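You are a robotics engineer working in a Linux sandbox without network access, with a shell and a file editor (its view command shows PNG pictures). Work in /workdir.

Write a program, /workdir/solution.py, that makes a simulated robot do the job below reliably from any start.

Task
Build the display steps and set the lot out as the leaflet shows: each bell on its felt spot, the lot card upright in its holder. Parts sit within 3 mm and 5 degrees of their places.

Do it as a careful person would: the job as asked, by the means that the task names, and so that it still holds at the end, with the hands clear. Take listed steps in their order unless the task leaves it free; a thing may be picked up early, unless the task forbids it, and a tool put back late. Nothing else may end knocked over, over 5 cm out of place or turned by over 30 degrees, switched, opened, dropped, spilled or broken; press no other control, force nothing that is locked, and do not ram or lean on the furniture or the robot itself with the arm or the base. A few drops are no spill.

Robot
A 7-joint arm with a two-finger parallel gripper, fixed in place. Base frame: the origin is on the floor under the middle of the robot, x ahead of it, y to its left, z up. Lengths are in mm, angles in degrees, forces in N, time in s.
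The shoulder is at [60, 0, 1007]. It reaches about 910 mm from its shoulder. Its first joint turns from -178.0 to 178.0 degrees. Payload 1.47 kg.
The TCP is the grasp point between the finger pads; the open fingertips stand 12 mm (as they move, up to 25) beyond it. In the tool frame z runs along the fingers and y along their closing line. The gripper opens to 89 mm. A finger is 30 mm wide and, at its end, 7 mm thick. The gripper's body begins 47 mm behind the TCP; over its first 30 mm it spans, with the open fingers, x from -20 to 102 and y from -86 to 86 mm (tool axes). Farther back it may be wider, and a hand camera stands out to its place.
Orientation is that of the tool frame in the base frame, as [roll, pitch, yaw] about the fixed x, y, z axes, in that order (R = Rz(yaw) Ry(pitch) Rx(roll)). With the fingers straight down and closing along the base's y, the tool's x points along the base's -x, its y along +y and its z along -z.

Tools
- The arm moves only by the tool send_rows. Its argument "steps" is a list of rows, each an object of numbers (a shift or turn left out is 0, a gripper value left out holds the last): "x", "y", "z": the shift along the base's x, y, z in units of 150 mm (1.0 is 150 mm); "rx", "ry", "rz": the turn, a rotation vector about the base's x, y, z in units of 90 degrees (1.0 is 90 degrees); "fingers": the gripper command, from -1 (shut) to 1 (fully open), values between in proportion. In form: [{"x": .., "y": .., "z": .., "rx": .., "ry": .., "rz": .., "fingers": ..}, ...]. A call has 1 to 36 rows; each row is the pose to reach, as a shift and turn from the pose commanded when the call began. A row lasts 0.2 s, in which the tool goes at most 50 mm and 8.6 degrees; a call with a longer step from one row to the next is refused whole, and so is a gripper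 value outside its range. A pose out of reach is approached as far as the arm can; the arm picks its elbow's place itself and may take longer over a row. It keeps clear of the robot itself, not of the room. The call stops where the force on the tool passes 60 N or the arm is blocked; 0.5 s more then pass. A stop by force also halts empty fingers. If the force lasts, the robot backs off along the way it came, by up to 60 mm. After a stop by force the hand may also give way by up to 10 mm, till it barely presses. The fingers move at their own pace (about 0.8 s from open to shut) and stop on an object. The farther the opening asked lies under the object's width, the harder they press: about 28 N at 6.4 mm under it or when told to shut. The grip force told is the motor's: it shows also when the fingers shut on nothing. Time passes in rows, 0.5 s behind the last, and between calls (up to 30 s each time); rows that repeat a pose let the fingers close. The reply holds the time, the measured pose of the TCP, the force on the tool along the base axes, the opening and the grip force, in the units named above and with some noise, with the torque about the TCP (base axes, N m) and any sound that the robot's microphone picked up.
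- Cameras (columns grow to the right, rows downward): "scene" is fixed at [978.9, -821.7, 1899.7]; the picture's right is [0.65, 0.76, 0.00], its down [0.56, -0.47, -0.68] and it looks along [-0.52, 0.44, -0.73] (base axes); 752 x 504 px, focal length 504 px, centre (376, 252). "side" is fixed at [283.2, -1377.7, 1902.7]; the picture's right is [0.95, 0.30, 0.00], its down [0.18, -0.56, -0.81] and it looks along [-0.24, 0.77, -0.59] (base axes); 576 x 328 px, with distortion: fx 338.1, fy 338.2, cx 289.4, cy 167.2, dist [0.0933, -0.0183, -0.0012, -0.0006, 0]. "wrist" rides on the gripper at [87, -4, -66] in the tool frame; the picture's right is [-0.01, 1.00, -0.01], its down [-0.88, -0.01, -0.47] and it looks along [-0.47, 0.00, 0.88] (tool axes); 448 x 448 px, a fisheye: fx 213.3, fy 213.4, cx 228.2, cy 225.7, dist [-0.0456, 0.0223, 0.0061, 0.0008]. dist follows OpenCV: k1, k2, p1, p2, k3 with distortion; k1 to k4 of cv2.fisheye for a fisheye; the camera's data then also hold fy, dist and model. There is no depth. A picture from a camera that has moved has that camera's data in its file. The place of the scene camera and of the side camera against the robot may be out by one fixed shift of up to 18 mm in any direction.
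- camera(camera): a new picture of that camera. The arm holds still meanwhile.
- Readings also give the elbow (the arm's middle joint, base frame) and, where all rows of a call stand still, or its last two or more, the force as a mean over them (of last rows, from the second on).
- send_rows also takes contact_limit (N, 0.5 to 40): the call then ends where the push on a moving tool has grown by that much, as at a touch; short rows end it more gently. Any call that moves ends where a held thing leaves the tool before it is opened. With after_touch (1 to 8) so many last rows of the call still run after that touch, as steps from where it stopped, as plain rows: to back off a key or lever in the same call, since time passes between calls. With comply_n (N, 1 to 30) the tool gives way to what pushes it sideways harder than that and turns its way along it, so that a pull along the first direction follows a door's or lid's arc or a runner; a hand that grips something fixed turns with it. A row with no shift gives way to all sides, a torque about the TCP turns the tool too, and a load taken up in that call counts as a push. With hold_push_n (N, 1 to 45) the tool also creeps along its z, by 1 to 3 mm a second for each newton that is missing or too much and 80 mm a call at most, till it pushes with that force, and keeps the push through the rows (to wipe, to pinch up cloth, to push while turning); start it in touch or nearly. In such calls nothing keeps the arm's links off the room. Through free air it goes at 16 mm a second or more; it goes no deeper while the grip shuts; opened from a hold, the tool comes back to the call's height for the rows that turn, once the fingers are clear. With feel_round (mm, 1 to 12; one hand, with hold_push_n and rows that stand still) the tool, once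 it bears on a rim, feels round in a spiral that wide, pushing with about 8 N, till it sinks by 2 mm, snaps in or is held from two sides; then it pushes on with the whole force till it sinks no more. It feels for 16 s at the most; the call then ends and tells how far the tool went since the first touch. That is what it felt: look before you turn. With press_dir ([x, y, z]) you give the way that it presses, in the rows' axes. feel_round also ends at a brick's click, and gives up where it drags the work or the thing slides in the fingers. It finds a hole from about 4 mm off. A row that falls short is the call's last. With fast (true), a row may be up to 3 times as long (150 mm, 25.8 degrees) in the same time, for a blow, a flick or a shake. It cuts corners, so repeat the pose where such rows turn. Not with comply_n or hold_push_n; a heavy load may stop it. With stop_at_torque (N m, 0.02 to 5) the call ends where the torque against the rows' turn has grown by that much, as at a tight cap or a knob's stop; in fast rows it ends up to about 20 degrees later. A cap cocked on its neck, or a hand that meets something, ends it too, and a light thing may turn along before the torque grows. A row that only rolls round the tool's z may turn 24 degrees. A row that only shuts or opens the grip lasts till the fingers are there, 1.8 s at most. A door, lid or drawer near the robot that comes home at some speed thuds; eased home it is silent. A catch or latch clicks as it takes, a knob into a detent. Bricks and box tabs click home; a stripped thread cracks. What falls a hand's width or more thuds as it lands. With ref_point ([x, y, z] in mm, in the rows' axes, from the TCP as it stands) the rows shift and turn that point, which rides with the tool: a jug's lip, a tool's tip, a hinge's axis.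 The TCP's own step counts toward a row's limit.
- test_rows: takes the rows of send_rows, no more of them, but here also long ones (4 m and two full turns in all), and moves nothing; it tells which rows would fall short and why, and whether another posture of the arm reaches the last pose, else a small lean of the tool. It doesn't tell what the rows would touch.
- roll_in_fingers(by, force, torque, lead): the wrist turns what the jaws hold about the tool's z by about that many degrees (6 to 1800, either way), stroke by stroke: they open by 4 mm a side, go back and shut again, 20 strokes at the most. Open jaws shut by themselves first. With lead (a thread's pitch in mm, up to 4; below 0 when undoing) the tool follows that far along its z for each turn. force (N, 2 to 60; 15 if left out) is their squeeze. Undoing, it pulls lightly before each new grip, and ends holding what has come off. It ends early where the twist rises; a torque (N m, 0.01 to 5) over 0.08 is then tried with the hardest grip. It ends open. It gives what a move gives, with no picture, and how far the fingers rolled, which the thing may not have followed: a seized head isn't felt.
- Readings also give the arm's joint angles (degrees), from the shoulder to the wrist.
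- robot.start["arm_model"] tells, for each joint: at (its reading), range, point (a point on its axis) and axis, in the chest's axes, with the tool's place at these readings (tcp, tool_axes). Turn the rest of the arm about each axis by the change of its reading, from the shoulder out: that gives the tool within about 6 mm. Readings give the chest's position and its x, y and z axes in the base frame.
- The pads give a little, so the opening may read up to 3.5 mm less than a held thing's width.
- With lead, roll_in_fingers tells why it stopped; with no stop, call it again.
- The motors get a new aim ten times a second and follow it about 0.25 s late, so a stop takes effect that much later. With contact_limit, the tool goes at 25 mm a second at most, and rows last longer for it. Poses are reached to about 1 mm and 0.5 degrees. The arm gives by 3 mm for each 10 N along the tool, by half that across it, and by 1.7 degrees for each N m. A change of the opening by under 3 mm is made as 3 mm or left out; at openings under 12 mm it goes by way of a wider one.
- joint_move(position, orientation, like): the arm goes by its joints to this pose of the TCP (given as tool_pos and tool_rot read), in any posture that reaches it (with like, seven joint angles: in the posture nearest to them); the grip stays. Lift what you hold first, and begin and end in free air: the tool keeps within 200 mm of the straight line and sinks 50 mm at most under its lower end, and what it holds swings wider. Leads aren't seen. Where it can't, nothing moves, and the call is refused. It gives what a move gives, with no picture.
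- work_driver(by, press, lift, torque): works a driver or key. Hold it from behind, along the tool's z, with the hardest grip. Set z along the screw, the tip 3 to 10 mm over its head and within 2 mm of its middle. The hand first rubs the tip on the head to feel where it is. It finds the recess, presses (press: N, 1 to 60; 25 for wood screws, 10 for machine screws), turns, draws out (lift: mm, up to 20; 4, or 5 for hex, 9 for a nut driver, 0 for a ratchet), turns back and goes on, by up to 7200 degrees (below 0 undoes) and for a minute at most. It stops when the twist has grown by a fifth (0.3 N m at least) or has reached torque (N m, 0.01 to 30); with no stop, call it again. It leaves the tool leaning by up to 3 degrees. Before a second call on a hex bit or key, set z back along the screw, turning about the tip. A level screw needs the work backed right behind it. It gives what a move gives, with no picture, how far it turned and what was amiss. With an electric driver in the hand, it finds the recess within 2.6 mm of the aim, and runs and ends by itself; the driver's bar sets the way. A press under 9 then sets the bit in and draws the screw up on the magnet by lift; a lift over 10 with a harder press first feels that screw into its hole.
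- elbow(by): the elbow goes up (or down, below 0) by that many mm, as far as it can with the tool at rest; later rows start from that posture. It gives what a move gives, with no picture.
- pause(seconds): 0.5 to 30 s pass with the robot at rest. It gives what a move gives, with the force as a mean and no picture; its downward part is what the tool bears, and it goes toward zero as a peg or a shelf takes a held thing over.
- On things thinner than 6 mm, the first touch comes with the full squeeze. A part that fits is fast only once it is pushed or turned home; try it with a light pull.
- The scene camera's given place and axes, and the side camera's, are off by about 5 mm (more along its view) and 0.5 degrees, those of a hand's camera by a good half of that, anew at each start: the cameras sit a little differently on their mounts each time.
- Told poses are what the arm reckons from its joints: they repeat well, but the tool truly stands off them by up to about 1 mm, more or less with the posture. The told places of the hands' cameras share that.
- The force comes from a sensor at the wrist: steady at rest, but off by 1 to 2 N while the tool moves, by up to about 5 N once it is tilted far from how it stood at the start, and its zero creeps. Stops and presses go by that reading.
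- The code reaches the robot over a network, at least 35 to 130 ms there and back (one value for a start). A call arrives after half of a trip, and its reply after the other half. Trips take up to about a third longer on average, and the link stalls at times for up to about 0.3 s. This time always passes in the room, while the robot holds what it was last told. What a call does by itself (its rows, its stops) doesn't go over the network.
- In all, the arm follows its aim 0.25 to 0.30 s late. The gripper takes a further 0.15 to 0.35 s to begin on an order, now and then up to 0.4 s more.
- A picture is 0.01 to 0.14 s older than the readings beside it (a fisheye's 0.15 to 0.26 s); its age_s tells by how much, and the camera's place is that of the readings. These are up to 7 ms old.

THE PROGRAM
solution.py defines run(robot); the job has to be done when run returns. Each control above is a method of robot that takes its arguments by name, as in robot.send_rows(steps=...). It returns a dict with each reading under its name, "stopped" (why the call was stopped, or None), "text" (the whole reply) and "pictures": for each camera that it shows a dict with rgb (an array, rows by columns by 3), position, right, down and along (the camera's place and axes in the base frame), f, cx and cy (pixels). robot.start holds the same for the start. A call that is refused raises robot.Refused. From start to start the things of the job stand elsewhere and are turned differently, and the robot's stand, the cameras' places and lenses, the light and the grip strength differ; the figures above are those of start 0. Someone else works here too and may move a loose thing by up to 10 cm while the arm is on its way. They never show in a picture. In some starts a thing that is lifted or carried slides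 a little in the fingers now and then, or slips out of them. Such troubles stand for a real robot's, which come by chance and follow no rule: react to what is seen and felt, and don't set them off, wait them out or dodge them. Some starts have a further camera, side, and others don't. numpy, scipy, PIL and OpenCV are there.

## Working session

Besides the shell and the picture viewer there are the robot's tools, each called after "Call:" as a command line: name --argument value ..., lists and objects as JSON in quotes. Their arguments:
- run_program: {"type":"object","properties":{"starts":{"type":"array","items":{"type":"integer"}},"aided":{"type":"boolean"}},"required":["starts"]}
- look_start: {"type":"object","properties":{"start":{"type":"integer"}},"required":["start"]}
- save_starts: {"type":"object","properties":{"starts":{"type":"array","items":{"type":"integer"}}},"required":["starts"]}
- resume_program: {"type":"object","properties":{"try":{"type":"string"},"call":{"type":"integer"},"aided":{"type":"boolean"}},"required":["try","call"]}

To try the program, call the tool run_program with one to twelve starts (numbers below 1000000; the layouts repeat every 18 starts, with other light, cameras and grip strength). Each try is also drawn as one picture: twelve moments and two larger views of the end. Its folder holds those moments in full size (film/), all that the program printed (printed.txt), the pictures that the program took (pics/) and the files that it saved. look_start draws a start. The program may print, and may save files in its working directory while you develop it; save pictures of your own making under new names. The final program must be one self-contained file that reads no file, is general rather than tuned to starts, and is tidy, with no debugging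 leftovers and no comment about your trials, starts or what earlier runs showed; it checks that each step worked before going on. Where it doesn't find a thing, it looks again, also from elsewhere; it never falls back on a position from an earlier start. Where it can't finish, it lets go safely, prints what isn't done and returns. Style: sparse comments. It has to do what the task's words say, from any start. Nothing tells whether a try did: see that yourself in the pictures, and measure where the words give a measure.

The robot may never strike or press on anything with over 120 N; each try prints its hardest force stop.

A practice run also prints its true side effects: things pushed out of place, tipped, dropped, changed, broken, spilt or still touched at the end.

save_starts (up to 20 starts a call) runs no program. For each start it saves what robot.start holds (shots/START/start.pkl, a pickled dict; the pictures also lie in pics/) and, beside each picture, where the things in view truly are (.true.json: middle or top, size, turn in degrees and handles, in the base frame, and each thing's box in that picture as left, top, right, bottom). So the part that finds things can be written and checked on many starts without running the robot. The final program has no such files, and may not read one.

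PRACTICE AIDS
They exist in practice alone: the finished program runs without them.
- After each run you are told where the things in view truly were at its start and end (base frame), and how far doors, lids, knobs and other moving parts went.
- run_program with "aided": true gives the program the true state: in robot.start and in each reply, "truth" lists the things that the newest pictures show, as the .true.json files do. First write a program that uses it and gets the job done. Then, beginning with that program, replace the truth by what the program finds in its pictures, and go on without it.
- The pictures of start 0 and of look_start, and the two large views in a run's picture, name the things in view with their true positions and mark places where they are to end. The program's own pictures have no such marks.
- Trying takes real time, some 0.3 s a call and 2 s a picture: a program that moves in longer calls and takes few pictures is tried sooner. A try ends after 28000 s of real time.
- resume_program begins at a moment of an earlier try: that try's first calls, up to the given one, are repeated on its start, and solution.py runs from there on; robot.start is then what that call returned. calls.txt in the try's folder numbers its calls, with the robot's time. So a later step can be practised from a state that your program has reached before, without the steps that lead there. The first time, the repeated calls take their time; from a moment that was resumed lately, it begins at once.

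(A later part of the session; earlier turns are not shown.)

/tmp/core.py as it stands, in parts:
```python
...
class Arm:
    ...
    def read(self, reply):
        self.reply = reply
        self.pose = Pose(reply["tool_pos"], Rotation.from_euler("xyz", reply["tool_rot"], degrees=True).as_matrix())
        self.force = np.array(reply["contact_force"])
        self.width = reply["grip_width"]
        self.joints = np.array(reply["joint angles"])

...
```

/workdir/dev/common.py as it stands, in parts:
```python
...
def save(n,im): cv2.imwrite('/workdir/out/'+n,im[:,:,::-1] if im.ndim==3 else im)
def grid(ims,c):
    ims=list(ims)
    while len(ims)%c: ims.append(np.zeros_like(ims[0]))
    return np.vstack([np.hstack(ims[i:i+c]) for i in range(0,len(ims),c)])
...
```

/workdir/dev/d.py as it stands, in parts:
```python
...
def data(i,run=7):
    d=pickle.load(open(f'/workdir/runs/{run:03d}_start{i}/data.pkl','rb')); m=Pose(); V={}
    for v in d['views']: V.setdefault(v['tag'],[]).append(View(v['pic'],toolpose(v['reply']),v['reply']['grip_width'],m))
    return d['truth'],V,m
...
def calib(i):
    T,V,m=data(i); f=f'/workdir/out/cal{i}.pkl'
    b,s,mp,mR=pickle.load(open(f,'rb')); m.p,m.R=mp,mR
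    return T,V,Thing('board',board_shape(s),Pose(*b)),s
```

```bash
cd /workdir; cat src/30_models.py src/40_vision.py
```

```text
# ---------------------------------------------------------------- the kit
# Proportions of the parts in mm; their common scale is measured from the board.
# Board: origin on its top, card holder toward -y. Other parts: origin under their middle.

BOARD = dict(half_x=112, half_y=108, thick=16, mortise_y=(-36, 74), mortise=(6.3, 15.3),
             holder_y=-91, holder=(46, 9, 10), slot=(36, 1.5))
SPAN = 84  # from the middle to a cheek
TENON = 11
CHEEK_Y = 22  # the cheek's middle on the board
RISERS = (-84, -28, 28)
STEPS = (39, 73, 107)
DOWELS = (-56, 0, 56)
NOTCH = (68.6, 75.2, 83)  # for the brace: from y, to y, floor
BRACE = (100, 3, 49)
TREAD = (100, 26, 8)
FELT = (52, 21.7, 0.7)  # spacing, radius, thickness
CARD = (35.1, 1, 52)
BELLS = dict(  # outlines as (height, radius)
    knob=((0, 16.5), (3, 15), (10, 12.5), (18, 11), (24, 7), (27, 4.5), (31, 4.5), (34, 6.5), (40, 6.5), (44, 3.5)),
    enamel=((0, 17.5), (4, 17), (16, 15), (24, 12), (30, 6), (31, 4.5), (55, 5), (60, 5.5), (63, 3.5)),
    tall=((0, 19.5), (2, 19), (6, 16.5), (14, 14), (24, 12), (30, 10), (34, 5), (36, 4), (42, 4), (55, 5.8), (68, 6),
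          (75, 4.5), (80, 5), (84, 3)))
# Leaflet: origin at the middle of its plan, x to the right, y up the sheet.
SHEET = (-310, 110, -45, 252)
PLAN = 0.319  # the plan's scale


def box_edges(lo, hi, bottom=False):
    """Edges as (end, end, one face, other face); a face is its normal times its width."""
    lo, hi = np.array(lo, float), np.array(hi, float)
    size, edges = hi - lo, []
    for axis in range(3):
        i, j = (axis + 1) % 3, (axis + 2) % 3
        for si, sj in itertools.product((-1, 1), repeat=2):
            a = lo.copy()
            a[i], a[j] = (lo, hi)[si > 0][i], (lo, hi)[sj > 0][j]
            b = a.copy()
            b[axis] = hi[axis]
            if bottom or b[2] > lo[2]:
                edges.append((a, b, np.eye(3)[i] * si * size[j], np.eye(3)[j] * sj * size[i]))
    return edges


def outline(corners):
    corners = np.array(corners, float)
    return [(a, b, Z * 99, Z * 99) for a, b in zip(corners, np.roll(corners, -1, 0))]


def rectangle(x, y, z, half_x, half_y):
    return outline([(x + i * half_x, y + j * half_y, z) for i, j in ((-1, -1), (1, -1), (1, 1), (-1, 1))])


def circle(x, y, z, radius, count):
    radius /= np.cos(np.pi / count)
    return outline([(x, y, z) + radius * heading(360 * k / count) for k in range(count)])


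def plate_edges(profile, along, across, half):
    """Edges of an upright plate with an anticlockwise (along, z) profile."""
    points = [along * a + Z * z for a, z in profile]
    sides = [b - a for a, b in zip(points, points[1:] + points[:1])]
    faces = [along * (d @ Z) - Z * (d @ along) for d in sides]
    edges = []
    for k, (a, d) in enumerate(zip(points, sides)):
        edges.append((a - across * half, a + across * half, faces[k - 1], faces[k]))
        for side in (across, -across):
            edges.append((a + side * half, a + d + side * half, side * 40, unit(faces[k]) * 2 * half))
    return edges


class Shape:
    """Points along a part's edges, and boxes that fill it."""

    def __init__(self, edges, boxes, scale, spacing=3.0):
        rows = []
        for a, b, first, second in edges:
            length = np.linalg.norm(b - a)
            count = max(1, int(round((length - 2) / spacing)))
            for k in (np.arange(count) + 0.5) / count - 0.5:
                rows.append(((a + b) / 2 + unit(b - a) * k * (length - 2), unit(b - a), first, second))
        self.points, self.tangents, *self.faces = np.array(rows).transpose(1, 0, 2)
        self.points = self.points * scale
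        self.boxes = np.array(boxes, float) * scale

    def seen_from(self, eye, focal):
        """Points and tangents of the edges that face the eye and do not merge with a neighbour."""
        sight = eye - self.points
        widths = np.array([(face * sight).sum(1) for face in self.faces]) * focal / (sight ** 2).sum(1)
        keep = (widths.max(0) > 0) & ((widths.min(0) <= 0) | (widths.min(0) > 3))
        return self.points[keep], self.tangents[keep]

    def level_edges(self):
        keep = (np.abs(self.tangents[:, 2]) < 0.1) & (np.maximum(self.faces[0][:, 2], self.faces[1][:, 2]) > 0)
        return self.points[keep], self.tangents[keep]

    def hides(self, eye, points):
        return blocked(eye, points, self.boxes + [[0.3], [-0.3]])


class Bell:
    """A body of revolution; its edges are its outline as seen from the eye."""

    def __init__(self, kind, scale):
        self.kind = kind
        self.heights, self.radii = np.array(BELLS[kind], float).T * scale
        rim, top, waist = self.radii[0], self.heights[-1], self.heights[self.radii > 8 * scale].max()
        self.boxes = np.array([((-r, -r, 0), (r, r, z)) for r, z in ((0.8 * rim, 8), (0.6 * rim, waist), (5, top))])

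    def seen_from(self, eye, focal):
        z, r = np.r_[0, self.heights, self.heights[-1]], np.r_[0, self.radii, 0]
        dz, dr = np.diff(z), np.diff(r)
        outward = np.array([heading(a) for a in np.arange(0, 360, 7.5)])
        facing = dz[:, None] * (outward @ eye - r[:-1, None]) > (dr * (eye[2] - z[:-1]))[:, None]
        convex = dr[:-1] * dz[1:] > dz[:-1] * dr[1:]
        ring, spoke = np.nonzero((facing[:-1] != facing[1:]) & convex[:, None])
        keep = (self.radii[ring] > 9) | (spoke % 2 == 0)
        ring, spoke = ring[keep], spoke[keep]
        points = [outward[spoke] * self.radii[ring, None] + Z * self.heights[ring, None]]
        tangents = [np.cross(Z, outward[spoke])]
        height = np.arange(1.1, z[-1], 2.5)
        part = np.searchsorted(z, height) - 1
        radius, flare = np.interp(height, z, r), dr[part] / dz[part]
        cosine = (radius + flare * (eye[2] - height)) / (np.hypot(*eye[:2]) + 1e-9)
        height, radius, flare, cosine = (a[np.abs(cosine) < 1, None] for a in (height, radius, flare, cosine))
        for side in (-90, 90):
            out = cosine * heading(azimuth(eye)) + np.sqrt(1 - cosine ** 2) * heading(azimuth(eye) + side)
            points.append(out * radius + Z * height)
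            tangents.append(unit(np.cross(out - Z * flare, eye - points[-1])))
        return np.vstack(points), np.vstack(tangents)

    def level_edges(self):
        top = self.heights[-1]
        rings = [(z, np.interp(z, self.heights, self.radii)) for z in (1, 12, 20, top - 12, top - 4)]
        marks = [(heading(a) * r + Z * z, heading(a + 90)) for z, r in rings for a in range(0, 360, 6 if z < 5 else 15)]
        return np.array(marks).transpose(1, 0, 2)

    def hides(self, eye, points):
        probes = points[:, None] + unit(eye - points)[:, None] * np.arange(4, 90, 4.0)[:, None]
        radius = np.interp(probes[..., 2], self.heights, self.radii, left=0, right=0)
        return (np.hypot(probes[..., 0], probes[..., 1]) < radius - 0.3).any(1)


def blocked(eye, points, boxes):
    """Which sight lines from the eye to the points cross one of the boxes."""
    cuts = (boxes[None] - eye) / (points - eye + 1e-9)[:, None, None]
    enter, leave = cuts.min(2).max(2), cuts.max(2).min(2)
    return ((enter < leave) & (enter < 1) & (leave > 0)).any(1)


def board_shape(scale):
    b = BOARD
    hx, hy, hz = b["holder"]
    boxes = [((-b["half_x"], -b["half_y"], -b["thick"]), (b["half_x"], b["half_y"], 0)),
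             ((-hx, b["holder_y"] - hy, 0), (hx, b["holder_y"] + hy, hz))]
    edges = box_edges(*boxes[0]) + box_edges(*boxes[1]) + rectangle(0, b["holder_y"], hz, *b["slot"])
    for x, y in itertools.product((-SPAN, SPAN), b["mortise_y"]):
        edges += rectangle(x, y, 0, *b["mortise"]) * 2
    return Shape(edges, boxes, scale)


def cheek_shape(scale):
    (y0, y1, y2), (z0, z1, z2), (n0, n1, floor) = RISERS, STEPS, NOTCH
    profile = [(y0, TENON), (-y0, TENON), (-y0, z2), (n1, z2), (n1, floor), (n0, floor), (n0, z2),
               (y2, z2), (y2, z1), (y1, z1), (y1, z0), (y0, z0)]
    blocks = [(y0, -y0, TENON, z0), (y1, -y0, TENON, z1), (y2, -y0, TENON, floor), (y2, n0, z1, z2), (n1, -y0, z1, z2)]
    boxes = [((-6, a, c), (6, b, d)) for a, b, c, d in blocks]
    boxes += [((-4, y - 4, z), (4, y + 4, z + 12)) for y, z in zip(DOWELS, STEPS)]
    return Shape(plate_edges(profile, Y, X, 6), boxes, scale)


def brace_shape(scale):
    x, y, z = BRACE
    inner, outer = SPAN - 6.6, SPAN + 6.8
    right = [(inner, 0), (inner, z / 2), (outer, z / 2), (outer, 0), (x, 0), (x, z)]
    profile = right + [(-a, b) for a, b in right[::-1]]
    boxes = [((a, -y, c), (b, y, z)) for a, b, c in ((-inner, inner, 0), (-x, x, z / 2), (-x, -outer, 0), (outer, x, 0))]
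    return Shape(plate_edges(profile, X, Y, y), boxes, scale)


def tread_shape(scale):
    x, y, z = TREAD
    box = ((-x, -y, 0), (x, y, z))
    edges = box_edges(*box)
    for k in (-1, 0, 1):
        edges += circle(k * FELT[0], 0, z + FELT[2], FELT[1], 40)
    for k in (-1, 1):
        edges += circle(k * SPAN, 0, z, 3.2, 12)
    return Shape(edges, [box], scale)


def card_shape(scale):
    x, y, z = CARD
    box = ((-x, -y, 0), (x, y, z))
    return Shape(box_edges(*box), [box], scale, spacing=2.0)


def leaflet_shape(plan_only=False):
    x0, x1, y0, y1 = SHEET
    edges = rectangle(0, 0, 0, BOARD["half_x"] * PLAN, BOARD["half_y"] * PLAN) * 3
    if not plan_only:
        edges += rectangle((x0 + x1) / 2, (y0 + y1) / 2, 0, (x1 - x0) / 2, (y1 - y0) / 2)
    return Shape(edges, [((x0, y0, -3), (x1, y1, 0))], 1.0, spacing=4.0)


class Thing:
    def __init__(self, name, shape, pose):
        self.name, self.shape, self.pose = name, shape, pose
        self.support = 0.0


# ---------------------------------------------------------------- pictures

def sample(image, pixels):
    flat = pixels.reshape(-1, 2).astype(np.float32)
    padded = np.pad(flat, ((0, -len(flat) % 512 + 512), (0, 0))).reshape(-1, 512, 2)
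    values = cv2.remap(image, padded, None, cv2.INTER_LINEAR)
    return values.reshape(len(padded) * 512, -1)[:len(flat)].reshape(pixels.shape[:-1] + image.shape[2:])


class View:
    """A picture of the hand camera. mount holds the correction of its told place."""

    def __init__(self, picture, tool, width, mount):
        self.rgb = picture["rgb"].astype(np.float32)
        self.smooth = cv2.GaussianBlur(self.rgb, (0, 0), 0.7)
        axes = np.c_[picture["right"], picture["down"], picture["along"]]
        self.told = Pose(picture["position"], turn(turn_of(axes)))
        self.focal = np.array([picture["f"], picture["fy"]])
        self.centre = np.array([picture["cx"], picture["cy"]])
        self.lens = np.r_[picture["dist"][::-1], 1]
        self.tool, self.width, self.mount = tool, width, mount

    @property
    def pose(self):
        return self.told @ self.mount

    def project(self, points):
        local = self.pose.inv(points)
        radius = np.hypot(local[..., 0], local[..., 1]) + 1e-9
        angle = np.arctan2(radius, local[..., 2])
        return local[..., :2] * (angle * np.polyval(self.lens, angle ** 2) / radius)[..., None] * self.focal + self.centre

    def rays(self, pixels):
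        flat = (np.asarray(pixels, float) - self.centre) / self.focal
        bent = angle = np.linalg.norm(flat, axis=-1, keepdims=True)
        for _ in range(10):
            angle = bent / np.polyval(self.lens, angle ** 2)
        return np.concatenate([unit(flat) * np.sin(angle), np.cos(angle)], -1) @ self.pose.R.T

    def shows(self, points):
        """Which points lie in the picture and are not behind the gripper."""
        flat = points.reshape(-1, 3)
        size = np.array(self.rgb.shape[1::-1])
        pixels = self.project(flat)
        inside = np.linalg.norm(pixels - self.centre, axis=1) < 0.5 * size[0] - 4
        inside &= np.all(np.abs(pixels - size / 2) < size / 2 - 6, axis=1)
        eye, local = self.tool.inv(self.pose.p), self.tool.inv(flat[inside])
        half, tip = self.width / 2, fingertip(self.width)
        hand = [((-60, -90, -120), (30, 90, -39))]
        for reach, end in ((12, tip + 1.5), (18, tip - 12), (44, tip - 36)):
            hand += [((-17, half - 1.5, -60), (17, half + reach, end)), ((-17, -half - reach, -60), (17, 1.5 - half, end))]
        inside[inside] = ~blocked(eye, local, np.array(hand, float))
        return inside.reshape(points.shape[:-1])


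def visible_edges(view, thing, others):
    eye = view.pose.p
    local_eye = thing.pose.inv(eye)
    points, tangents = thing.shape.seen_from(local_eye, view.focal[0])
    keep = ~thing.shape.hides(local_eye, points)
    points, tangents = thing.pose(points[keep]), tangents[keep] @ thing.pose.R.T
    keep = view.shows(points) & ~covered(eye, points, [t for t in others if t is not thing])
    return points[keep], tangents[keep]


def covered(eye, points, things):
    hidden = np.zeros(len(points), bool)
    for thing in things:
        back = thing.pose.inv
        hidden |= blocked(back(eye), back(points), thing.shape.boxes + [[-1, -1, 0], [1, 1, -1]])
    return hidden


def measure_edges(view, points, tangents, reach):
    """For each edge point: the offset in px to the picture's edge, its strength, and px per mm of a shift."""
    pixels = view.project(points)
    jacobian = np.stack([view.project(points + axis * 0.1) - pixels for axis in (X, Y, Z)], -1) / 0.1
    along = unit((jacobian * tangents[:, None]).sum(-1))
    normal = along[:, ::-1] * [1, -1]
    offsets = np.arange(-reach - 1, reach + 1.01, 0.5)
    line = pixels[:, None] + normal[:, None] * offsets[:, None]
    profile = sum(sample(view.smooth, line + along[:, None] * k) for k in (-1.3, 0, 1.3)) / 3
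    change = (profile[:, 2:] - profile[:, :-2]) / (profile.mean(1, keepdims=True) + 25)
    grey = change.mean(-1)
    slope = np.sqrt(grey ** 2 + 2 * ((change - grey[..., None]) ** 2).sum(-1))
    before, here, after = slope[:, :-2], slope[:, 1:-1], slope[:, 2:]
    offsets = offsets[2:-2]
    merit = (here >= before) * (here > after) * here / (here + 0.1) * np.exp(-(offsets / reach) ** 2)
    pick = np.arange(len(points)), merit.argmax(1)
    fine = 0.25 * (before[pick] - after[pick]) / np.minimum(before[pick] - 2 * here[pick] + after[pick], -1e-9)
    strength = (merit[pick] > 0) * here[pick] ** 2 / (here[pick] ** 2 + 0.04 ** 2)
    return offsets[pick[1]] + np.clip(fine, -0.5, 0.5), strength, (jacobian * normal[:, :, None]).sum(1)


FLAT = (30, 30, 0, 0, 0, 20)  # freedom of a fit: mm along and degrees about the base's x, y, z
LEVEL = (30, 30, 10, 0, 0, 20)
FREE = (30, 30, 30, 20, 20, 20)


def robust_step(jacobian, offsets, strength, tolerance, spread, gone):
    """Least squares that shrugs off stray edges; spread holds the parameters near where they began."""
    hold = np.diag(1 / (np.asarray(spread, float) ** 2 + 1e-10))
    step = np.zeros(jacobian.shape[1])
    for width in (2, 1.4, 1, 1):
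        weight = strength / (1 + ((offsets - jacobian @ step) / (tolerance * width)) ** 2) ** 2
        step = np.linalg.solve(jacobian.T @ (jacobian * weight[:, None]) + hold, jacobian.T @ (weight * offsets) - hold @ gone)
    return step


def fit(thing, views, freedom, others=(), reaches=(6, 4, 3, 2, 2)):
    """Moves a thing's pose onto its edges in the views."""
    gone = np.zeros(6)
    for reach in reaches:
        rows = []
        for view in views:
            points, tangents = visible_edges(view, thing, others)
            offsets, strength, gain = measure_edges(view, points, tangents, reach)
            rows.append(np.c_[gain, np.radians(np.cross(points - thing.pose.p, gain)), offsets, strength])
        rows = np.vstack(rows)
        step = robust_step(rows[:, :6], rows[:, 6], rows[:, 7], reach / 2.5, freedom, gone)
        gone += step
        thing.pose = Pose(thing.pose.p + step[:3], turn(step[3:]) @ thing.pose.R)
    return support(thing, views, others)


def support(thing, views, others=()):
    """The share of a thing's visible edges that the views confirm."""
    found, expected = 0, 0
    for view in views:
        offsets, strength, _ = measure_edges(view, *visible_edges(view, thing, others), 3)
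        found += (strength * np.exp(-(offsets / 1.2) ** 2)).sum()
        expected += len(offsets)
    return found / max(expected, 20)


def calibrate(board, scale, views, reaches, loose=1.0):
    """Fits the board's pose, the kit's scale and the camera's place on the hand together."""
    mount = views[0].mount
    spread = np.r_[30, 30, 30, 0, 0, 20, 0.1, loose * np.array([3, 3, 5, 0.4, 0.4, 0.4])]
    gone = np.r_[np.zeros(7), mount.p, turn_of(mount.R)]
    for reach in reaches:
        rows = []
        for view in views:
            points, tangents = visible_edges(view, board, ())
            offsets, strength, gain = measure_edges(view, points, tangents, reach)
            arm, eye = points - board.pose.p, view.pose
            rows.append(np.c_[gain, np.radians(np.cross(arm, gain)), (arm * gain).sum(1), -gain @ eye.R,
                              -np.radians(np.cross(points - eye.p, gain)) @ eye.R, offsets, strength])
        rows = np.vstack(rows)
        step = robust_step(rows[:, :13], rows[:, 13], rows[:, 14], reach / 2.5, spread, gone)
        gone += step
        scale *= 1 + step[6]
        board.pose, board.shape = Pose(board.pose.p + step[:3], turn(step[3:6]) @ board.pose.R), board_shape(scale)
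        mount.p, mount.R = mount(step[7:10]), mount.R @ turn(step[10:])
    board.support = support(board, views)
    return scale
```

```bash
cd /workdir; cat src/50_search.py; cat dev/common.py dev/d.py; tail -n 90 solution.py
```

```text
# ---------------------------------------------------------------- finding things

def edge_field(image):
    """The direction of edges as a doubled angle; its length tells how clear they are."""
    log = np.log(image + 25)
    grey = log.mean(2, keepdims=True)
    channels = np.concatenate([grey, 1.8 * (log - grey)], 2)
    gy, gx = np.gradient(channels, axis=(0, 1))
    tensor = np.stack([(gx * gx - gy * gy).sum(2), (2 * gx * gy).sum(2), (gx * gx + gy * gy).sum(2)], 2)
    return tensor[..., :2] / (0.5 * tensor[..., 2:] + 0.5 * cv2.dilate(tensor[..., 2], None)[..., None] + 0.03 ** 2)


def shade_field(image):
    """How much brighter or darker than its surroundings each place is."""
    grey = np.log(image.mean(2) + 15)
    return np.tanh(2 * (grey - cv2.GaussianBlur(grey, (0, 0), 14)))[..., None]


class Map:
    """Views laid on level planes around a place; what truly lies at a plane's height agrees in all of them."""

    def __init__(self, views, centre, half, cell):
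        self.views, self.cell = views, cell
        self.corner = np.r_[np.asarray(centre)[:2] - half, 0]
        self.size = int(2 * half / cell / 4) * 4

    def images(self, height):
        steps = (np.arange(self.size // 4) * 4 + 1.5) * self.cell
        points = self.corner + Z * height + X * steps[:, None] + Y * steps[:, None, None]
        for view in self.views:
            seen = cv2.erode(view.shows(points).astype(np.float32), None)
            pixels, seen = (cv2.resize(a, (self.size, self.size)) for a in (view.project(points), seen))
            yield sample(view.smooth, pixels), seen[..., None]

    def field(self, height, kind):
        total, count = 0, 0
        for image, seen in self.images(height):
            total, count = total + kind(image) * seen, count + seen
        return (total / np.maximum(count, min(1.5, len(self.views)))).astype(np.float32)

    def agreement(self, height):
        fields = [edge_field(image) * seen for image, seen in self.images(height)]
        return sum((a * b).mean() for a, b in itertools.combinations(fields, 2))

    def match(self, base, points, weights, kind, yaws):
        """The best score and yaw at each place, for marks whose weights(yaw) are compared with a field."""
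        levels = np.round(points[:, 2] / 3)
        fields = {k: self.field(base + points[levels == k, 2].mean(), kind) for k in set(levels)}
        best, best_yaw = np.full((2, self.size, self.size), -9.0)
        for yaw in yaws:
            cells = np.round(points @ turn(Z * yaw).T / self.cell).astype(int)[:, 1::-1]
            middle, marks, score = np.abs(cells).max(0), weights(yaw) / len(points), 0
            for level, field in fields.items():
                kernel = np.zeros((*(2 * middle + 1), field.shape[2]), np.float32)
                np.add.at(kernel, tuple((cells + middle)[levels == level].T), marks[levels == level])
                for image, part in zip(cv2.split(field), cv2.split(kernel)):
                    score = score + cv2.filter2D(image, -1, part, borderType=cv2.BORDER_CONSTANT)
            best_yaw[score > best] = yaw
            best = np.maximum(best, score)
        return best, best_yaw

    def peaks(self, score, yaws, base, count, apart):
        rows, columns = np.nonzero(score == ndimage.maximum_filter(score, int(2 * apart / self.cell) + 1))
        order = np.argsort(-score[rows, columns])[:count]
        return [Pose(self.corner + (c * self.cell, r * self.cell, base), turn(Z * yaws[r, c]))
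                for r, c in zip(rows[order], columns[order])]

    def candidates(self, shape, base, yaws, count, apart=20):
        """Likely poses of an upright shape, by its level edges."""
        points, tangents = shape.level_edges()

        def weights(yaw):
            doubled = 2 * (np.arctan2(tangents[:, 1], tangents[:, 0]) + np.radians(yaw + 90))
            return np.c_[np.cos(doubled), np.sin(doubled)]

        return self.peaks(*self.match(base, points, weights, edge_field, yaws), base, count, apart)


def find(name, shape, area, base, yaws, count, others=(), freedom=LEVEL):
    """Fitted candidates with their support, the best first."""
    found = []
    for pose in area.candidates(shape, base, yaws, count):
        thing = Thing(name, shape, pose)
        thing.support = fit(thing, area.views, freedom, others, (4, 3, 2, 2))
        found.append(thing)
    return sorted(found, key=lambda thing: -thing.support)


def distinct(things, apart):
    kept = []
    for thing in things:
        if all(np.linalg.norm((thing.pose.p - other.pose.p)[:2]) > apart for other in kept):
            kept.append(thing)
    return kept


def work_height(views, centre):
    """The height at which the views agree best."""
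    eye = np.mean([view.pose.p[2] for view in views])
    coarse = max(eye - np.geomspace(250, 800, 45), key=lambda z: Map(views, centre, eye - z, (eye - z) / 75).agreement(z))
    return max(coarse + np.arange(-15, 16, 3), key=Map(views, centre, 400, 3).agreement)


def find_board(views):
    """The board and the kit's scale, before anything about the place is known."""
    centre = np.mean([view.pose.p for view in views], 0)
    height, found = work_height(views, centre), []
    for guess in (0.93, 0.99):
        for pose in Map(views, centre, 600, 3.5).candidates(board_shape(guess), height + 4, np.arange(0, 360, 3), 2, 60):
            for quarter in (0, 90, 180, 270):
                board = Thing("board", board_shape(guess), pose @ Pose(R=turn(Z * quarter)))
                found.append((board, calibrate(board, guess, views, (6, 5, 4, 3, 2), loose=0)))
    return max(found, key=lambda pair: pair[0].support)


def find_leaflet(views, centre, table):
    """Finds the sheet by the two dark pictures on the white of its lowest row."""
    slope = Pose(R=turn(X * 60))
    grid = np.array([(x, y, 0) for x in range(-288, 95, 6) for y in (-26, -13, 0, 13, 26)], float)
    dark = (np.abs(grid[:, 0]) < 34) | ((np.abs(grid[:, 0] + 202) < 22) & (grid[:, 1] < 5))
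    light = (np.abs(grid[:, 0]) > 41) & (np.abs(grid[:, 0] + 202) > 42)
    weights = (light * np.where(np.abs(grid[:, 0]) < 70, 2, 0.6) - 2 * dark)[:, None]
    area, base = Map(views, centre, 700, 4), table - slope(Y * SHEET[2])[2]
    scores = area.match(base, slope(grid), lambda yaw: weights, shade_field, azimuth(centre) - np.arange(0, 180, 2))
    found = []
    for pose in area.peaks(*scores, base, 4, 40):
        leaflet = Thing("leaflet", leaflet_shape(), pose @ slope)
        fit(leaflet, views, FLAT, (), (8, 6, 4))
        leaflet.support = fit(leaflet, views, LEVEL, (), (4, 3, 2))
        found.append(leaflet)
    return max(found, key=lambda thing: thing.support)


import numpy as np, cv2, json, pickle, glob, os
def load_start(i): return pickle.load(open(f'/workdir/shots/{i}/start.pkl','rb'))
def truth(i):
    out=[]
    for c in ('scene','side','wrist'):
        p=f'/workdir/shots/{i}/pics/000_{c}.true.json'
        if os.path.exists(p):
            for t in json.load(open(p))['things']:
                if not any(o['name']==t['name'] and o['centre']==t['centre'] for o in out): out.append(t)
    return out
def loadpic(p):
    d=json.load(open(p.replace('.png','.json')))
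    for k in ('position','right','down','along','dist'):
        if k in d: d[k]=np.array(d[k],float)
    d['rgb']=cv2.imread(p)[:,:,::-1].copy()
    return d
def project(pic,P):
    P=np.asarray(P,float); d=P-pic['position']
    x,y,z=d@pic['right'],d@pic['down'],d@pic['along']
    m=pic.get('model')
    if m=='fisheye':
        r=np.hypot(x,y)+1e-9; th=np.arctan2(r,z); k=pic['dist']; t2=th*th
        td=th*(1+t2*(k[0]+t2*(k[1]+t2*(k[2]+t2*k[3])))); a,b=x/r*td,y/r*td
    else:
        a,b=x/z,y/z
        if m=='radial':
            k=pic['dist']; r2=a*a+b*b; g=1+r2*(k[0]+r2*(k[1]+r2*k[4]))
            a,b=a*g+2*k[2]*a*b+k[3]*(r2+2*a*a), b*g+k[2]*(r2+2*b*b)+2*k[3]*a*b
    return np.stack([pic['cx']+pic['f']*a,pic['cy']+pic.get('fy',pic['f'])*b],-1)
def rect(pic,o,u,v,w,h,s=1.0):
    a,b=np.meshgrid((np.arange(int(w*s))+.5)/s-w/2,(np.arange(int(h*s))+.5)/s-h/2)
    P=np.array(o,float)+a[...,None]*np.array(u,float)+b[...,None]*np.array(v,float)
    q=project(pic,P).astype(np.float32)
    return cv2.remap(pic['rgb'],q[...,0],q[...,1],cv2.INTER_CUBIC)
def save(n,im): cv2.imwrite('/workdir/out/'+n,im[:,:,::-1] if im.ndim==3 else im)
def grid(ims,c):
    ims=list(ims)
    while len(ims)%c: ims.append(np.zeros_like(ims[0]))
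    return np.vstack([np.hstack(ims[i:i+c]) for i in range(0,len(ims),c)])
def ray(pic,uv):
    uv=np.asarray(uv,float)
    a=(uv[...,0]-pic['cx'])/pic['f']; b=(uv[...,1]-pic['cy'])/pic.get('fy',pic['f'])
    if pic.get('model')=='fisheye':
        td=np.hypot(a,b)+1e-12; th=td.copy(); k=pic['dist']
        for _ in range(12):
            t2=th*th; th=td/(1+t2*(k[0]+t2*(k[1]+t2*(k[2]+t2*k[3]))))
        x,y,z=a/td*np.sin(th),b/td*np.sin(th),np.cos(th)
    else: x,y,z=a,b,np.ones_like(a)
    d=x[...,None]*pic['right']+y[...,None]*pic['down']+z[...,None]*pic['along']
    return d/np.linalg.norm(d,axis=-1,keepdims=True)
def onz(pic,uv,z):
    d=ray(pic,uv); return pic['position']+d*((z-pic['position'][2])/d[...,2])[...,None]
def tri(obs):
    A=np.zeros((3,3));b=np.zeros(3)
    for pic,uv in obs:
        d=ray(pic,uv);M=np.eye(3)-np.outer(d,d);A+=M;b+=M@pic['position']
    return np.linalg.solve(A,b)
np.set_printoptions(precision=2,suppress=True,linewidth=160)
def gridded(pic,o,u,v,x0,x1,y0,y1,s=5,step=10,gain=1.4):
    u=np.array(u,float);v=np.array(v,float)
    im=rect(pic,np.array(o,float)+u*(x0+x1)/2+v*(y0+y1)/2,u,-v,x1-x0,y1-y0,s)
    im=np.clip(255*(im/255.)**(1/gain),0,255).astype(np.uint8); g=im.copy()
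    for x in range(-(-x0//step)*step,x1+1,step):
        X=int((x-x0)*s); cv2.line(g,(X,0),(X,g.shape[0]),(0,255,255),1)
    for y in range(-(-y0//step)*step,y1+1,step):
        Y=int((y1-y)*s); cv2.line(g,(0,Y),(g.shape[1],Y),(0,255,255),1)
    im=cv2.addWeighted(im,.8,g,.2,0)
    for x in range(-(-x0//step)*step,x1+1,step): cv2.putText(im,str(x),(int((x-x0)*s)-8,10),0,.33,(255,255,0),1)
    for y in range(-(-y0//step)*step,y1+1,step): cv2.putText(im,str(y),(0,int((y1-y)*s)+3),0,.33,(255,255,0),1)
    return im
def axes(yaw,s=1):
    c,n=np.cos(np.radians(yaw)),np.sin(np.radians(yaw)); return s*np.array([c,n,0]),s*np.array([-n,c,0]),s*np.array([0,0,1.])
def stack(ims,ax=0):
    m=max(i.shape[1-ax] for i in ims)
    return np.concatenate([np.pad(i,((0,0),(0,m-i.shape[1]),(0,0)) if ax==0 else ((0,m-i.shape[0]),(0,0),(0,0))) for i in ims],ax)
def runpics(r,cam='wrist'):
    return [loadpic(f) for f in sorted(glob.glob(f'/workdir/runs/{r:03d}_*/pics/*{cam}.png'),key=lambda f:int(os.path.basename(f).split('_')[0]))]
import glob as _g, time
from common import *
_src=''.join(open(f).read() for f in sorted(_g.glob('/workdir/src/[1-8]*.py')))
open('/tmp/core.py','w').write(_src)
exec(compile(_src,'/tmp/core.py','exec'))
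IDS=[0,1,2,3,4,5,6,7,8,10,11,13]
def toolpose(r): return Pose(r['tool_pos'],Rotation.from_euler('xyz',r['tool_rot'],degrees=True).as_matrix())
def data(i,run=7):
    d=pickle.load(open(f'/workdir/runs/{run:03d}_start{i}/data.pkl','rb')); m=Pose(); V={}
    for v in d['views']: V.setdefault(v['tag'],[]).append(View(v['pic'],toolpose(v['reply']),v['reply']['grip_width'],m))
    return d['truth'],V,m
def tpose(t,dz=0): return Pose([*t['centre'][:2],(t['foot_top_z'][0]+t['centre'][2]-t['size'][2]/2)/2+dz],turn(Z*t['yaw']))
def tscale(T): return sum(max(t['size'][:2]) for t in T if t['name'] in('display board','slotted brace'))/424
def overlay(view,things,k=2,others=None,crop=None):
    im=cv2.resize((255*(view.rgb/255)**.75).astype(np.uint8),None,fx=k,fy=k,interpolation=cv2.INTER_CUBIC)
    for t in things:
        p,tg=visible_edges(view,t,things if others is None else others)
        o,s,_=measure_edges(view,p,tg,3)
        for q,g in zip(view.project(p),s*np.exp(-(o/1.2)**2)):
            cv2.circle(im,tuple(np.round(((q+.5)*k-.5)*8).astype(int)),6,(0,255,255) if g>.4 else (255,0,255),-1,cv2.LINE_AA,3)
    if crop:
        c=view.project(things[0].pose(things[0].shape.boxes.reshape(-1,3).mean(0)))*k; w,h=crop
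        x=int(np.clip(c[0]-w/2,0,im.shape[1]-w));y=int(np.clip(c[1]-h/2,0,im.shape[0]-h)); im=im[y:y+h,x:x+w]
    return im
def calib(i):
    T,V,m=data(i); f=f'/workdir/out/cal{i}.pkl'
    b,s,mp,mR=pickle.load(open(f,'rb')); m.p,m.R=mp,mR
    return T,V,Thing('board',board_shape(s),Pose(*b)),s
            path = list(itertools.takewhile(lambda q: q is not None, (self.solve(p, swing) for p in poses)))
            if len(path) == len(poses) and np.ptp(path, axis=0).max() < 100:
                return path[0]
        return None


class Arm:
    def __init__(self, robot):
        self.robot = robot
        self.kin = Kinematics(robot.start)
        self.read(robot.start)
        self.aim = self.pose

    def read(self, reply):
        self.reply = reply
        self.pose = Pose(reply["tool_pos"], Rotation.from_euler("xyz", reply["tool_rot"], degrees=True).as_matrix())
        self.force = np.array(reply["contact_force"])
        self.width = reply["grip_width"]
        self.joints = np.array(reply["joint angles"])

    def send(self, poses, **options):
        """Runs through poses, one a row. False if the call ended early."""
        for first in range(0, len(poses), 36):
            batch = poses[first:first + 36]
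            rows = [np.r_[(p.p - self.aim.p) / 150, turn_of(p.R @ self.aim.R.T) / 90] for p in batch]
            steps = [dict(zip(("x", "y", "z", "rx", "ry", "rz"), row.tolist())) for row in rows]
            self.read(self.robot.send_rows(steps=steps, **options))
            if self.reply["stopped"] or "out of reach" in self.reply["text"]:
                self.aim = self.pose
                return False
            self.aim = batch[-1]
        return True

    def move(self, *goals, step=30.0, **options):
        """Goes in straight lines, by step mm a row."""
        poses, last = [], self.aim
        for goal in goals:
            shift, spin = goal.p - last.p, turn_of(goal.R @ last.R.T)
            count = int(max(np.linalg.norm(shift) / step, np.linalg.norm(spin) / 7)) + 1
            poses += [Pose(last.p + shift * k, turn(spin * k) @ last.R) for k in np.arange(1, count + 1) / count]
            last = goal
        return self.send(poses, **options)

    def swing(self, goal, *then):
        """Goes by the joints through free air, into a posture that also serves the poses to come."""
        joints = self.kin.posture(goal, *then)
        if joints is None:
            raise Trouble("a pose is out of reach")
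        angles = Rotation.from_matrix(goal.R).as_euler("xyz", degrees=True)
        self.read(self.robot.joint_move(position=goal.p.tolist(), orientation=angles.tolist(), like=joints.tolist()))
        self.aim = self.pose if self.reply["stopped"] else goal
        if self.reply["stopped"]:
            raise Trouble("the arm was stopped on its way")

    def grip(self, width):
        self.read(self.robot.send_rows(steps=[{"fingers": float(np.clip(2 * width / OPEN - 1, -1, 1))}]))

    def rest(self):
        self.read(self.robot.pause(seconds=0.5))


def run(robot):
    import pickle
    a=Arm(robot); k=a.kin
    T=robot.start['truth']; out={'truth':T,'views':[]}
    w=robot.start['pictures']['wrist']
    mount=a.pose.inv@Pose(w['position'],np.c_[w['right'],w['down'],w['along']])
    def shot(tag,p,az,lean):
        R=downward(az,lean); g=Pose(np.array(p)-R@mount.p,R)
        for i in range(20):
            if k.posture(g) is not None: break
            g=g+heading(k.bearing(g.p))*(-15 if np.hypot(*g.p[:2])>600 else 15)
        try: a.swing(g)
        except Exception as e: print(tag,e); return
        a.rest(); o=robot.camera(camera='wrist')
        out['views'].append(dict(tag=tag,pic=o['pictures']['wrist'],reply={x:y for x,y in a.reply.items() if x not in('pictures','truth')},truth=o.get('truth'),keys=list(o)))
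    for b in (0,30,60): shot('over',k.shoulder+heading(b)*500+Z*190,b,25)
    get=lambda n:np.array([t['centre'] for t in T if n in t['name']])
    B=get('board')[0]; b=k.bearing(B)
    for az,lean,off,h in ((0,20,0,230),(-120,0,80,200),(-80,35,-30,200),(0,-15,110,170),(80,35,-30,200),(120,0,80,200),(0,0,60,150)):
        shot('board',B+heading(b+az)*off+Z*h,b+az,lean)
    shot('leaf',B+heading(b+10)*100+Z*270,b+150,-15)
    C=get('cheek').mean(0); C[2]=B[2]; L=get('bell').mean(0); L[2]=B[2]; c=k.bearing(C)
    for d,s in ((-90,70),(-90,-70),(10,0)): shot('cheek',C+heading(c)*d+heading(c+90)*s+Z*270,c,22)
    c=k.bearing(L)
    for d,s in ((10,0),(-50,70),(-50,-70)): shot('bell',L+heading(c)*d+heading(c+90)*s+Z*230,c,22)
    shot('over2',B+Z*350,b,20)
    L=get('tread').mean(0); c=k.bearing(L)
    for d,s in ((-10,-90),(120,-60),(120,60),(0,20)): shot('tread',L+heading(c)*d+heading(c+90)*s+Z*210,c,20)
    pickle.dump(out,open('data.pkl','wb'))
```

```bash
cd /workdir; cat dev/t8.py; echo ------; cat dev/t10.py; echo -----; cat dev/t3.py | head -40; python3 -c "
import pickle
d=pickle.load(open('runs/007_start0/data.pkl','rb'))
for t in d['truth']: print(t)
"
```

```text
from d import *
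from t4 import rep
from t3 import plane
ims=[]
for i in IDS:
    T,V,m=data(i); t0=time.time(); vs=V['over']
    f,s0=find_board(vs); t1=time.time()
    o=['b %.2f %s %.1f %.3f'%(f.support,(f.pose.p-tpose(T[0],16).p).round(),wrap(f.pose.yaw-T[0]['yaw']),s0/tscale(T))]
    T,V,b,s=calib(i); vs=V['over']; B=b.pose.p
    A=Map(vs,B,600,2.5)
    tr=find('t',tread_shape(s),A,B[2]-2*s,np.arange(0,180,2),4)
    o.append(rep(tr,T,'tread',180))
    o.append(rep(find('t',cheek_shape(s),A,B[2]-10*s,np.arange(0,360,3),3),T,'cheek'))
    l=find_leaflet(vs+V['leaf'],B,B[2]-16*s)
    tr=tr[:3]; A=Map(V['tread']+V['over2'],np.mean([t.pose.p for t in tr],0),250,1.5)
    for t in tr: fit(t,A.views,LEVEL)
    o.append(rep(find('t',brace_shape(s),A,B[2]-10*s,np.arange(0,180,1.5),3,tr),T,'brace',180))
    c=find('t',card_shape(s),A,B[2]-10*s,np.arange(0,180,3),8,tr)
    print(i,*o,'leaf %.2f'%l.support,'card',['%.2f %s'%(x.support,tr[0].pose.inv(x.pose.p).round()) for x in c[:2]],'%.0f'%(time.time()-t0))
    pickle.dump((l.pose.p,l.pose.R),open(f'/workdir/out/leaf{i}.pkl','wb'))
    im=plane(V['leaf'][0],l.pose,1,0*X,X,Y,-45,45,-45,45,3); ims.append((255*(im/im.max())**.8).astype(np.uint8))
save('a.png',grid(ims,6))
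------
from d import *
import collections
D={i:calib(i) for i in IDS}
for it in range(4):
  acc=collections.defaultdict(list); sup=collections.defaultdict(list); zs=[]
  for i in IDS:
    T,V,b,s=D[i]; B=b.pose.p; vs=V['bell']+V['cheek']+V['leaf']+V['board'][1:2]+V['board'][-2:]
    ch=[Thing('c',cheek_shape(s),tpose(t)) for t in T if 'cheek' in t['name']]
    bs=[Thing(t['name'],Bell(k,s),tpose(t)) for t in T for k in BELLS if k in t['name']]
    for t in bs:
        sup[t.name].append(fit(t,vs,(5,5,.05,0,0,0),bs+ch,(4,3,2))); zs.append((t.pose.p[2]-B[2])/s)
        H=t.shape.heights
        for v in vs:
            p,tg=visible_edges(v,t,bs+ch); o,st,g=measure_edges(v,p,tg,3); d=p-t.pose.p
            gr=(unit(d*[1,1,0])*g).sum(1)*s
            W=np.array([np.interp(d[:,2],H,e) for e in np.eye(len(H))]).T
            acc[t.shape.kind].append(np.c_[W*gr[:,None],o,st])
  for k,r in acc.items():
    r=np.vstack(r); n=r.shape[1]-2; d=robust_step(r[:,:n],r[:,n],r[:,n+1],1,[.5]*n,np.zeros(n))
    BELLS[k]=tuple((h,round(float(x+e),1)) for (h,x),e in zip(BELLS[k],d))
print(BELLS,np.mean(zs),np.std(zs)); print({k:(np.min(v).round(2),np.mean(v).round(2)) for k,v in sup.items()})
for i in IDS:
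    T,V,b,s=D[i]; B=b.pose.p
    tr=[Thing('t',tread_shape(s),tpose(t)) for t in T if 'tread' in t['name']]
    A=Map(V['tread']+V['over2'],np.mean([t.pose.p for t in tr],0),250,1.5)
    c=find('t',card_shape(s),A,B[2]-10*s,np.arange(0,180,3),12,tr,(30,30,.3,0,0,20))
    print(i,['%.2f %s'%(x.support,tr[0].pose.inv(x.pose.p).round()) for x in c[:3]])
-----
from d import *
def plane(view,pose,s,o,u,v,x0,x1,y0,y1,k):
    a,b=np.meshgrid(x0+(np.arange(int((x1-x0)*k))+.5)/k,y1-(np.arange(int((y1-y0)*k))+.5)/k)
    P=pose((np.array(o)+a[...,None]*u+b[...,None]*v)*s)
    return sample(view.rgb,view.project(P))
def deco(im,x0,x1,y0,y1,s,step=10):
    im=np.clip(255*(im/im.max())**.8,0,255).astype(np.uint8); g=im.copy()
    for x in range(-(-x0//step)*step,x1+1,step):
        X=int((x-x0)*s); cv2.line(g,(X,0),(X,g.shape[0]),(0,255,255),1)
    for y in range(-(-y0//step)*step,y1+1,step):
        Y=int((y1-y)*s); cv2.line(g,(0,Y),(g.shape[1],Y),(0,255,255),1)
    im=cv2.addWeighted(im,.85,g,.15,0)
    for x in range(-(-x0//step)*step,x1+1,step): cv2.putText(im,str(x),(int((x-x0)*s)-8,10),0,.33,(255,255,0),1)
    for y in range(-(-y0//step)*step,y1+1,step): cv2.putText(im,str(y),(0,int((y1-y)*s)+3),0,.33,(255,255,0),1)
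    return im
if __name__=='__main__':
  side=[];tops=[[],[],[]];bells={}
  for i in IDS:
    T,V,b,s=calib(i); sh=cheek_shape(s); vs=V['cheek']+V['bell']
    th=[Thing('c',sh,tpose(t)) for t in T if 'cheek' in t['name']]
    for t in th: fit(t,vs,LEVEL,th)
    for v in vs:
        e=th[0].pose.inv(v.pose.p)
        if e[0]>120: side.append(plane(v,th[0].pose,s,6*X,Y,Z,-90,90,0,125,6))
    for t in T:
        if 'bell' in t['name'] and ('copper' in t['name'] or 'red' in t['name']):
            p=tpose(t).p
            for v in V['board']+V['leaf']+V['bell']:
                d=v.pose.p-p-Z*30
                if angle_between(d,Z)>48 and np.linalg.norm(d)<400 and v.shows(np.array([p-Z*20,p+Z*100])).all():
                    bells.setdefault(t['name'],[]).append((np.linalg.norm(d),angle_between(d,Z),plane(v,Pose(p,turn(Z*azimuth(d))),s,0*X,Y,Z,-30,30,-15,90,6)))
  ims=[deco(np.median(side,0),-90,90,0,125,6)]
  row=[]
  for n,l in bells.items():
    l.sort(key=lambda a:a[0]); print(n,len(l),[(round(a[0]),round(a[1])) for a in l[:5]]); row.append(deco(np.median([a[2] for a in l[:5]],0),-30,30,-15,90,6))
  save('a.png',stack([ims[0],stack(row,1)]))
{'name': 'display board', 'centre': [505.0, 211.0, 752.0], 'size': [218.0, 210.0, 25.0], 'yaw': -148.0, 'tilt': 0, 'foot_top_z': [739.0, 765.0]}
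{'name': 'stepped cheek', 'centre': [794.0, 41.0, 803.0], 'size': [12.0, 164.0, 116.0], 'yaw': -150.0, 'tilt': 0, 'foot_top_z': [745.0, 861.0]}
{'name': 'stepped cheek', 'centre': [835.0, 64.0, 803.0], 'size': [12.0, 164.0, 116.0], 'yaw': -150.0, 'tilt': 0, 'foot_top_z': [745.0, 861.0]}
{'name': 'slotted brace', 'centre': [315.0, 554.0, 769.0], 'size': [195.0, 6.0, 48.0], 'yaw': 130.0, 'tilt': 0, 'foot_top_z': [745.0, 793.0]}
{'name': 'display tread', 'centre': [160.0, 430.0, 757.0], 'size': [195.0, 51.0, 9.0], 'yaw': 130.0, 'tilt': 0, 'foot_top_z': [753.0, 762.0]}
{'name': 'display tread', 'centre': [210.0, 480.0, 757.0], 'size': [195.0, 51.0, 9.0], 'yaw': 129.0, 'tilt': 0, 'foot_top_z': [753.0, 762.0]}
{'name': 'display tread', 'centre': [270.0, 523.0, 757.0], 'size': [195.0, 51.0, 9.0], 'yaw': 130.0, 'tilt': 0, 'foot_top_z': [753.0, 762.0]}
{'name': 'brass knob bell', 'centre': [654.0, -15.0, 767.0], 'size': [33.0, 31.0, 43.0], 'yaw': 107.0, 'tilt': 0, 'foot_top_z': [745.0, 788.0]}
{'name': 'nickel knob bell', 'centre': [623.0, 27.0, 767.0], 'size': [33.0, 31.0, 43.0], 'yaw': 78.0, 'tilt': 0, 'foot_top_z': [745.0, 788.0]}
{'name': 'copper knob bell', 'centre': [683.0, -66.0, 767.0], 'size': [33.0, 31.0, 43.0], 'yaw': -21.0, 'tilt': 0, 'foot_top_z': [745.0, 788.0]}
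{'name': 'blue enamel bell', 'centre': [726.0, -37.0, 776.0], 'size': [35.0, 33.0, 61.0], 'yaw': 97.0, 'tilt': 0, 'foot_top_z': [745.0, 807.0]}
{'name': 'red enamel bell', 'centre': [755.0, 38.0, 776.0], 'size': [35.0, 33.0, 61.0], 'yaw': -73.0, 'tilt': 0, 'foot_top_z': [745.0, 807.0]}
{'name': 'green enamel bell', 'centre': [672.0, 33.0, 776.0], 'size': [35.0, 33.0, 61.0], 'yaw': -34.0, 'tilt': 0, 'foot_top_z': [745.0, 807.0]}
{'name': 'tall nickel bell', 'centre': [700.0, -128.0, 786.0], 'size': [39.0, 37.0, 82.0], 'yaw': 88.0, 'tilt': 0, 'foot_top_z': [745.0, 827.0]}
{'name': 'tall copper bell', 'centre': [783.0, -91.0, 786.0], 'size': [39.0, 37.0, 82.0], 'yaw': 37.0, 'tilt': 0, 'foot_top_z': [745.0, 827.0]}
{'name': 'tall brass bell', 'centre': [705.0, 86.0, 786.0], 'size': [39.0, 37.0, 82.0], 'yaw': 81.0, 'tilt': 0, 'foot_top_z': [745.0, 827.0]}
```

View /workdir/start0/pics/000_scene.png

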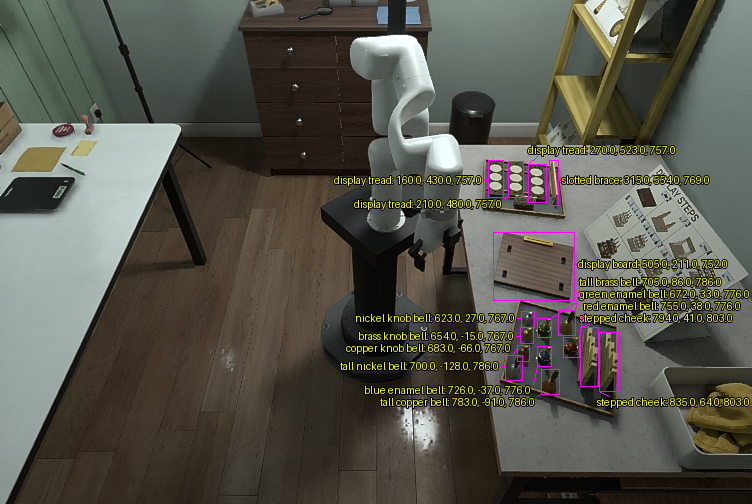

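```bash
cd /workdir; python3 - <<'E'
import re
s=open('src/30_models.py').read()
a=s.index('BELLS = dict('); b=s.index('# Leaflet: origin')
s=s[:a]+'''BELLS = dict(  # outlines as (height, radius)
    knob=((0, 16.6), (3, 15.4), (10, 13.4), (18, 12.3), (24, 9.7), (27, 4.6), (31, 5.4), (34, 6.2), (40, 6.4), (44, 3)),
    enamel=((0, 16.8), (4, 16.2), (16, 14.4), (24, 12.7), (30, 5.5), (31, 4.9), (55, 5.7), (60, 5.2), (63, 2.5)),
    tall=((0, 19.6), (2, 18.5), (6, 17.1), (14, 14.2), (24, 12.9), (30, 11.1), (34, 7), (36, 4.6), (42, 4.7), (55, 6.1),
          (68, 6.2), (75, 5.4), (80, 5.1), (84, 3.6)))
'''+s[b:]
open('src/30_models.py','w').write(s)
E
cd dev; python3 - <<'E'
from d import *
T,V,b,s=calib(0)
g=lambda v:(255*(v.rgb/255)**.75).astype(np.uint8)
save('a.png',grid([cv2.resize(g(v),None,fx=1.5,fy=1.5,interpolation=cv2.INTER_CUBIC) for v in (V['bell'][0],V['cheek'][0],V['tread'][0],V['leaf'][0])],2))
E
```

```text
(no output)
```

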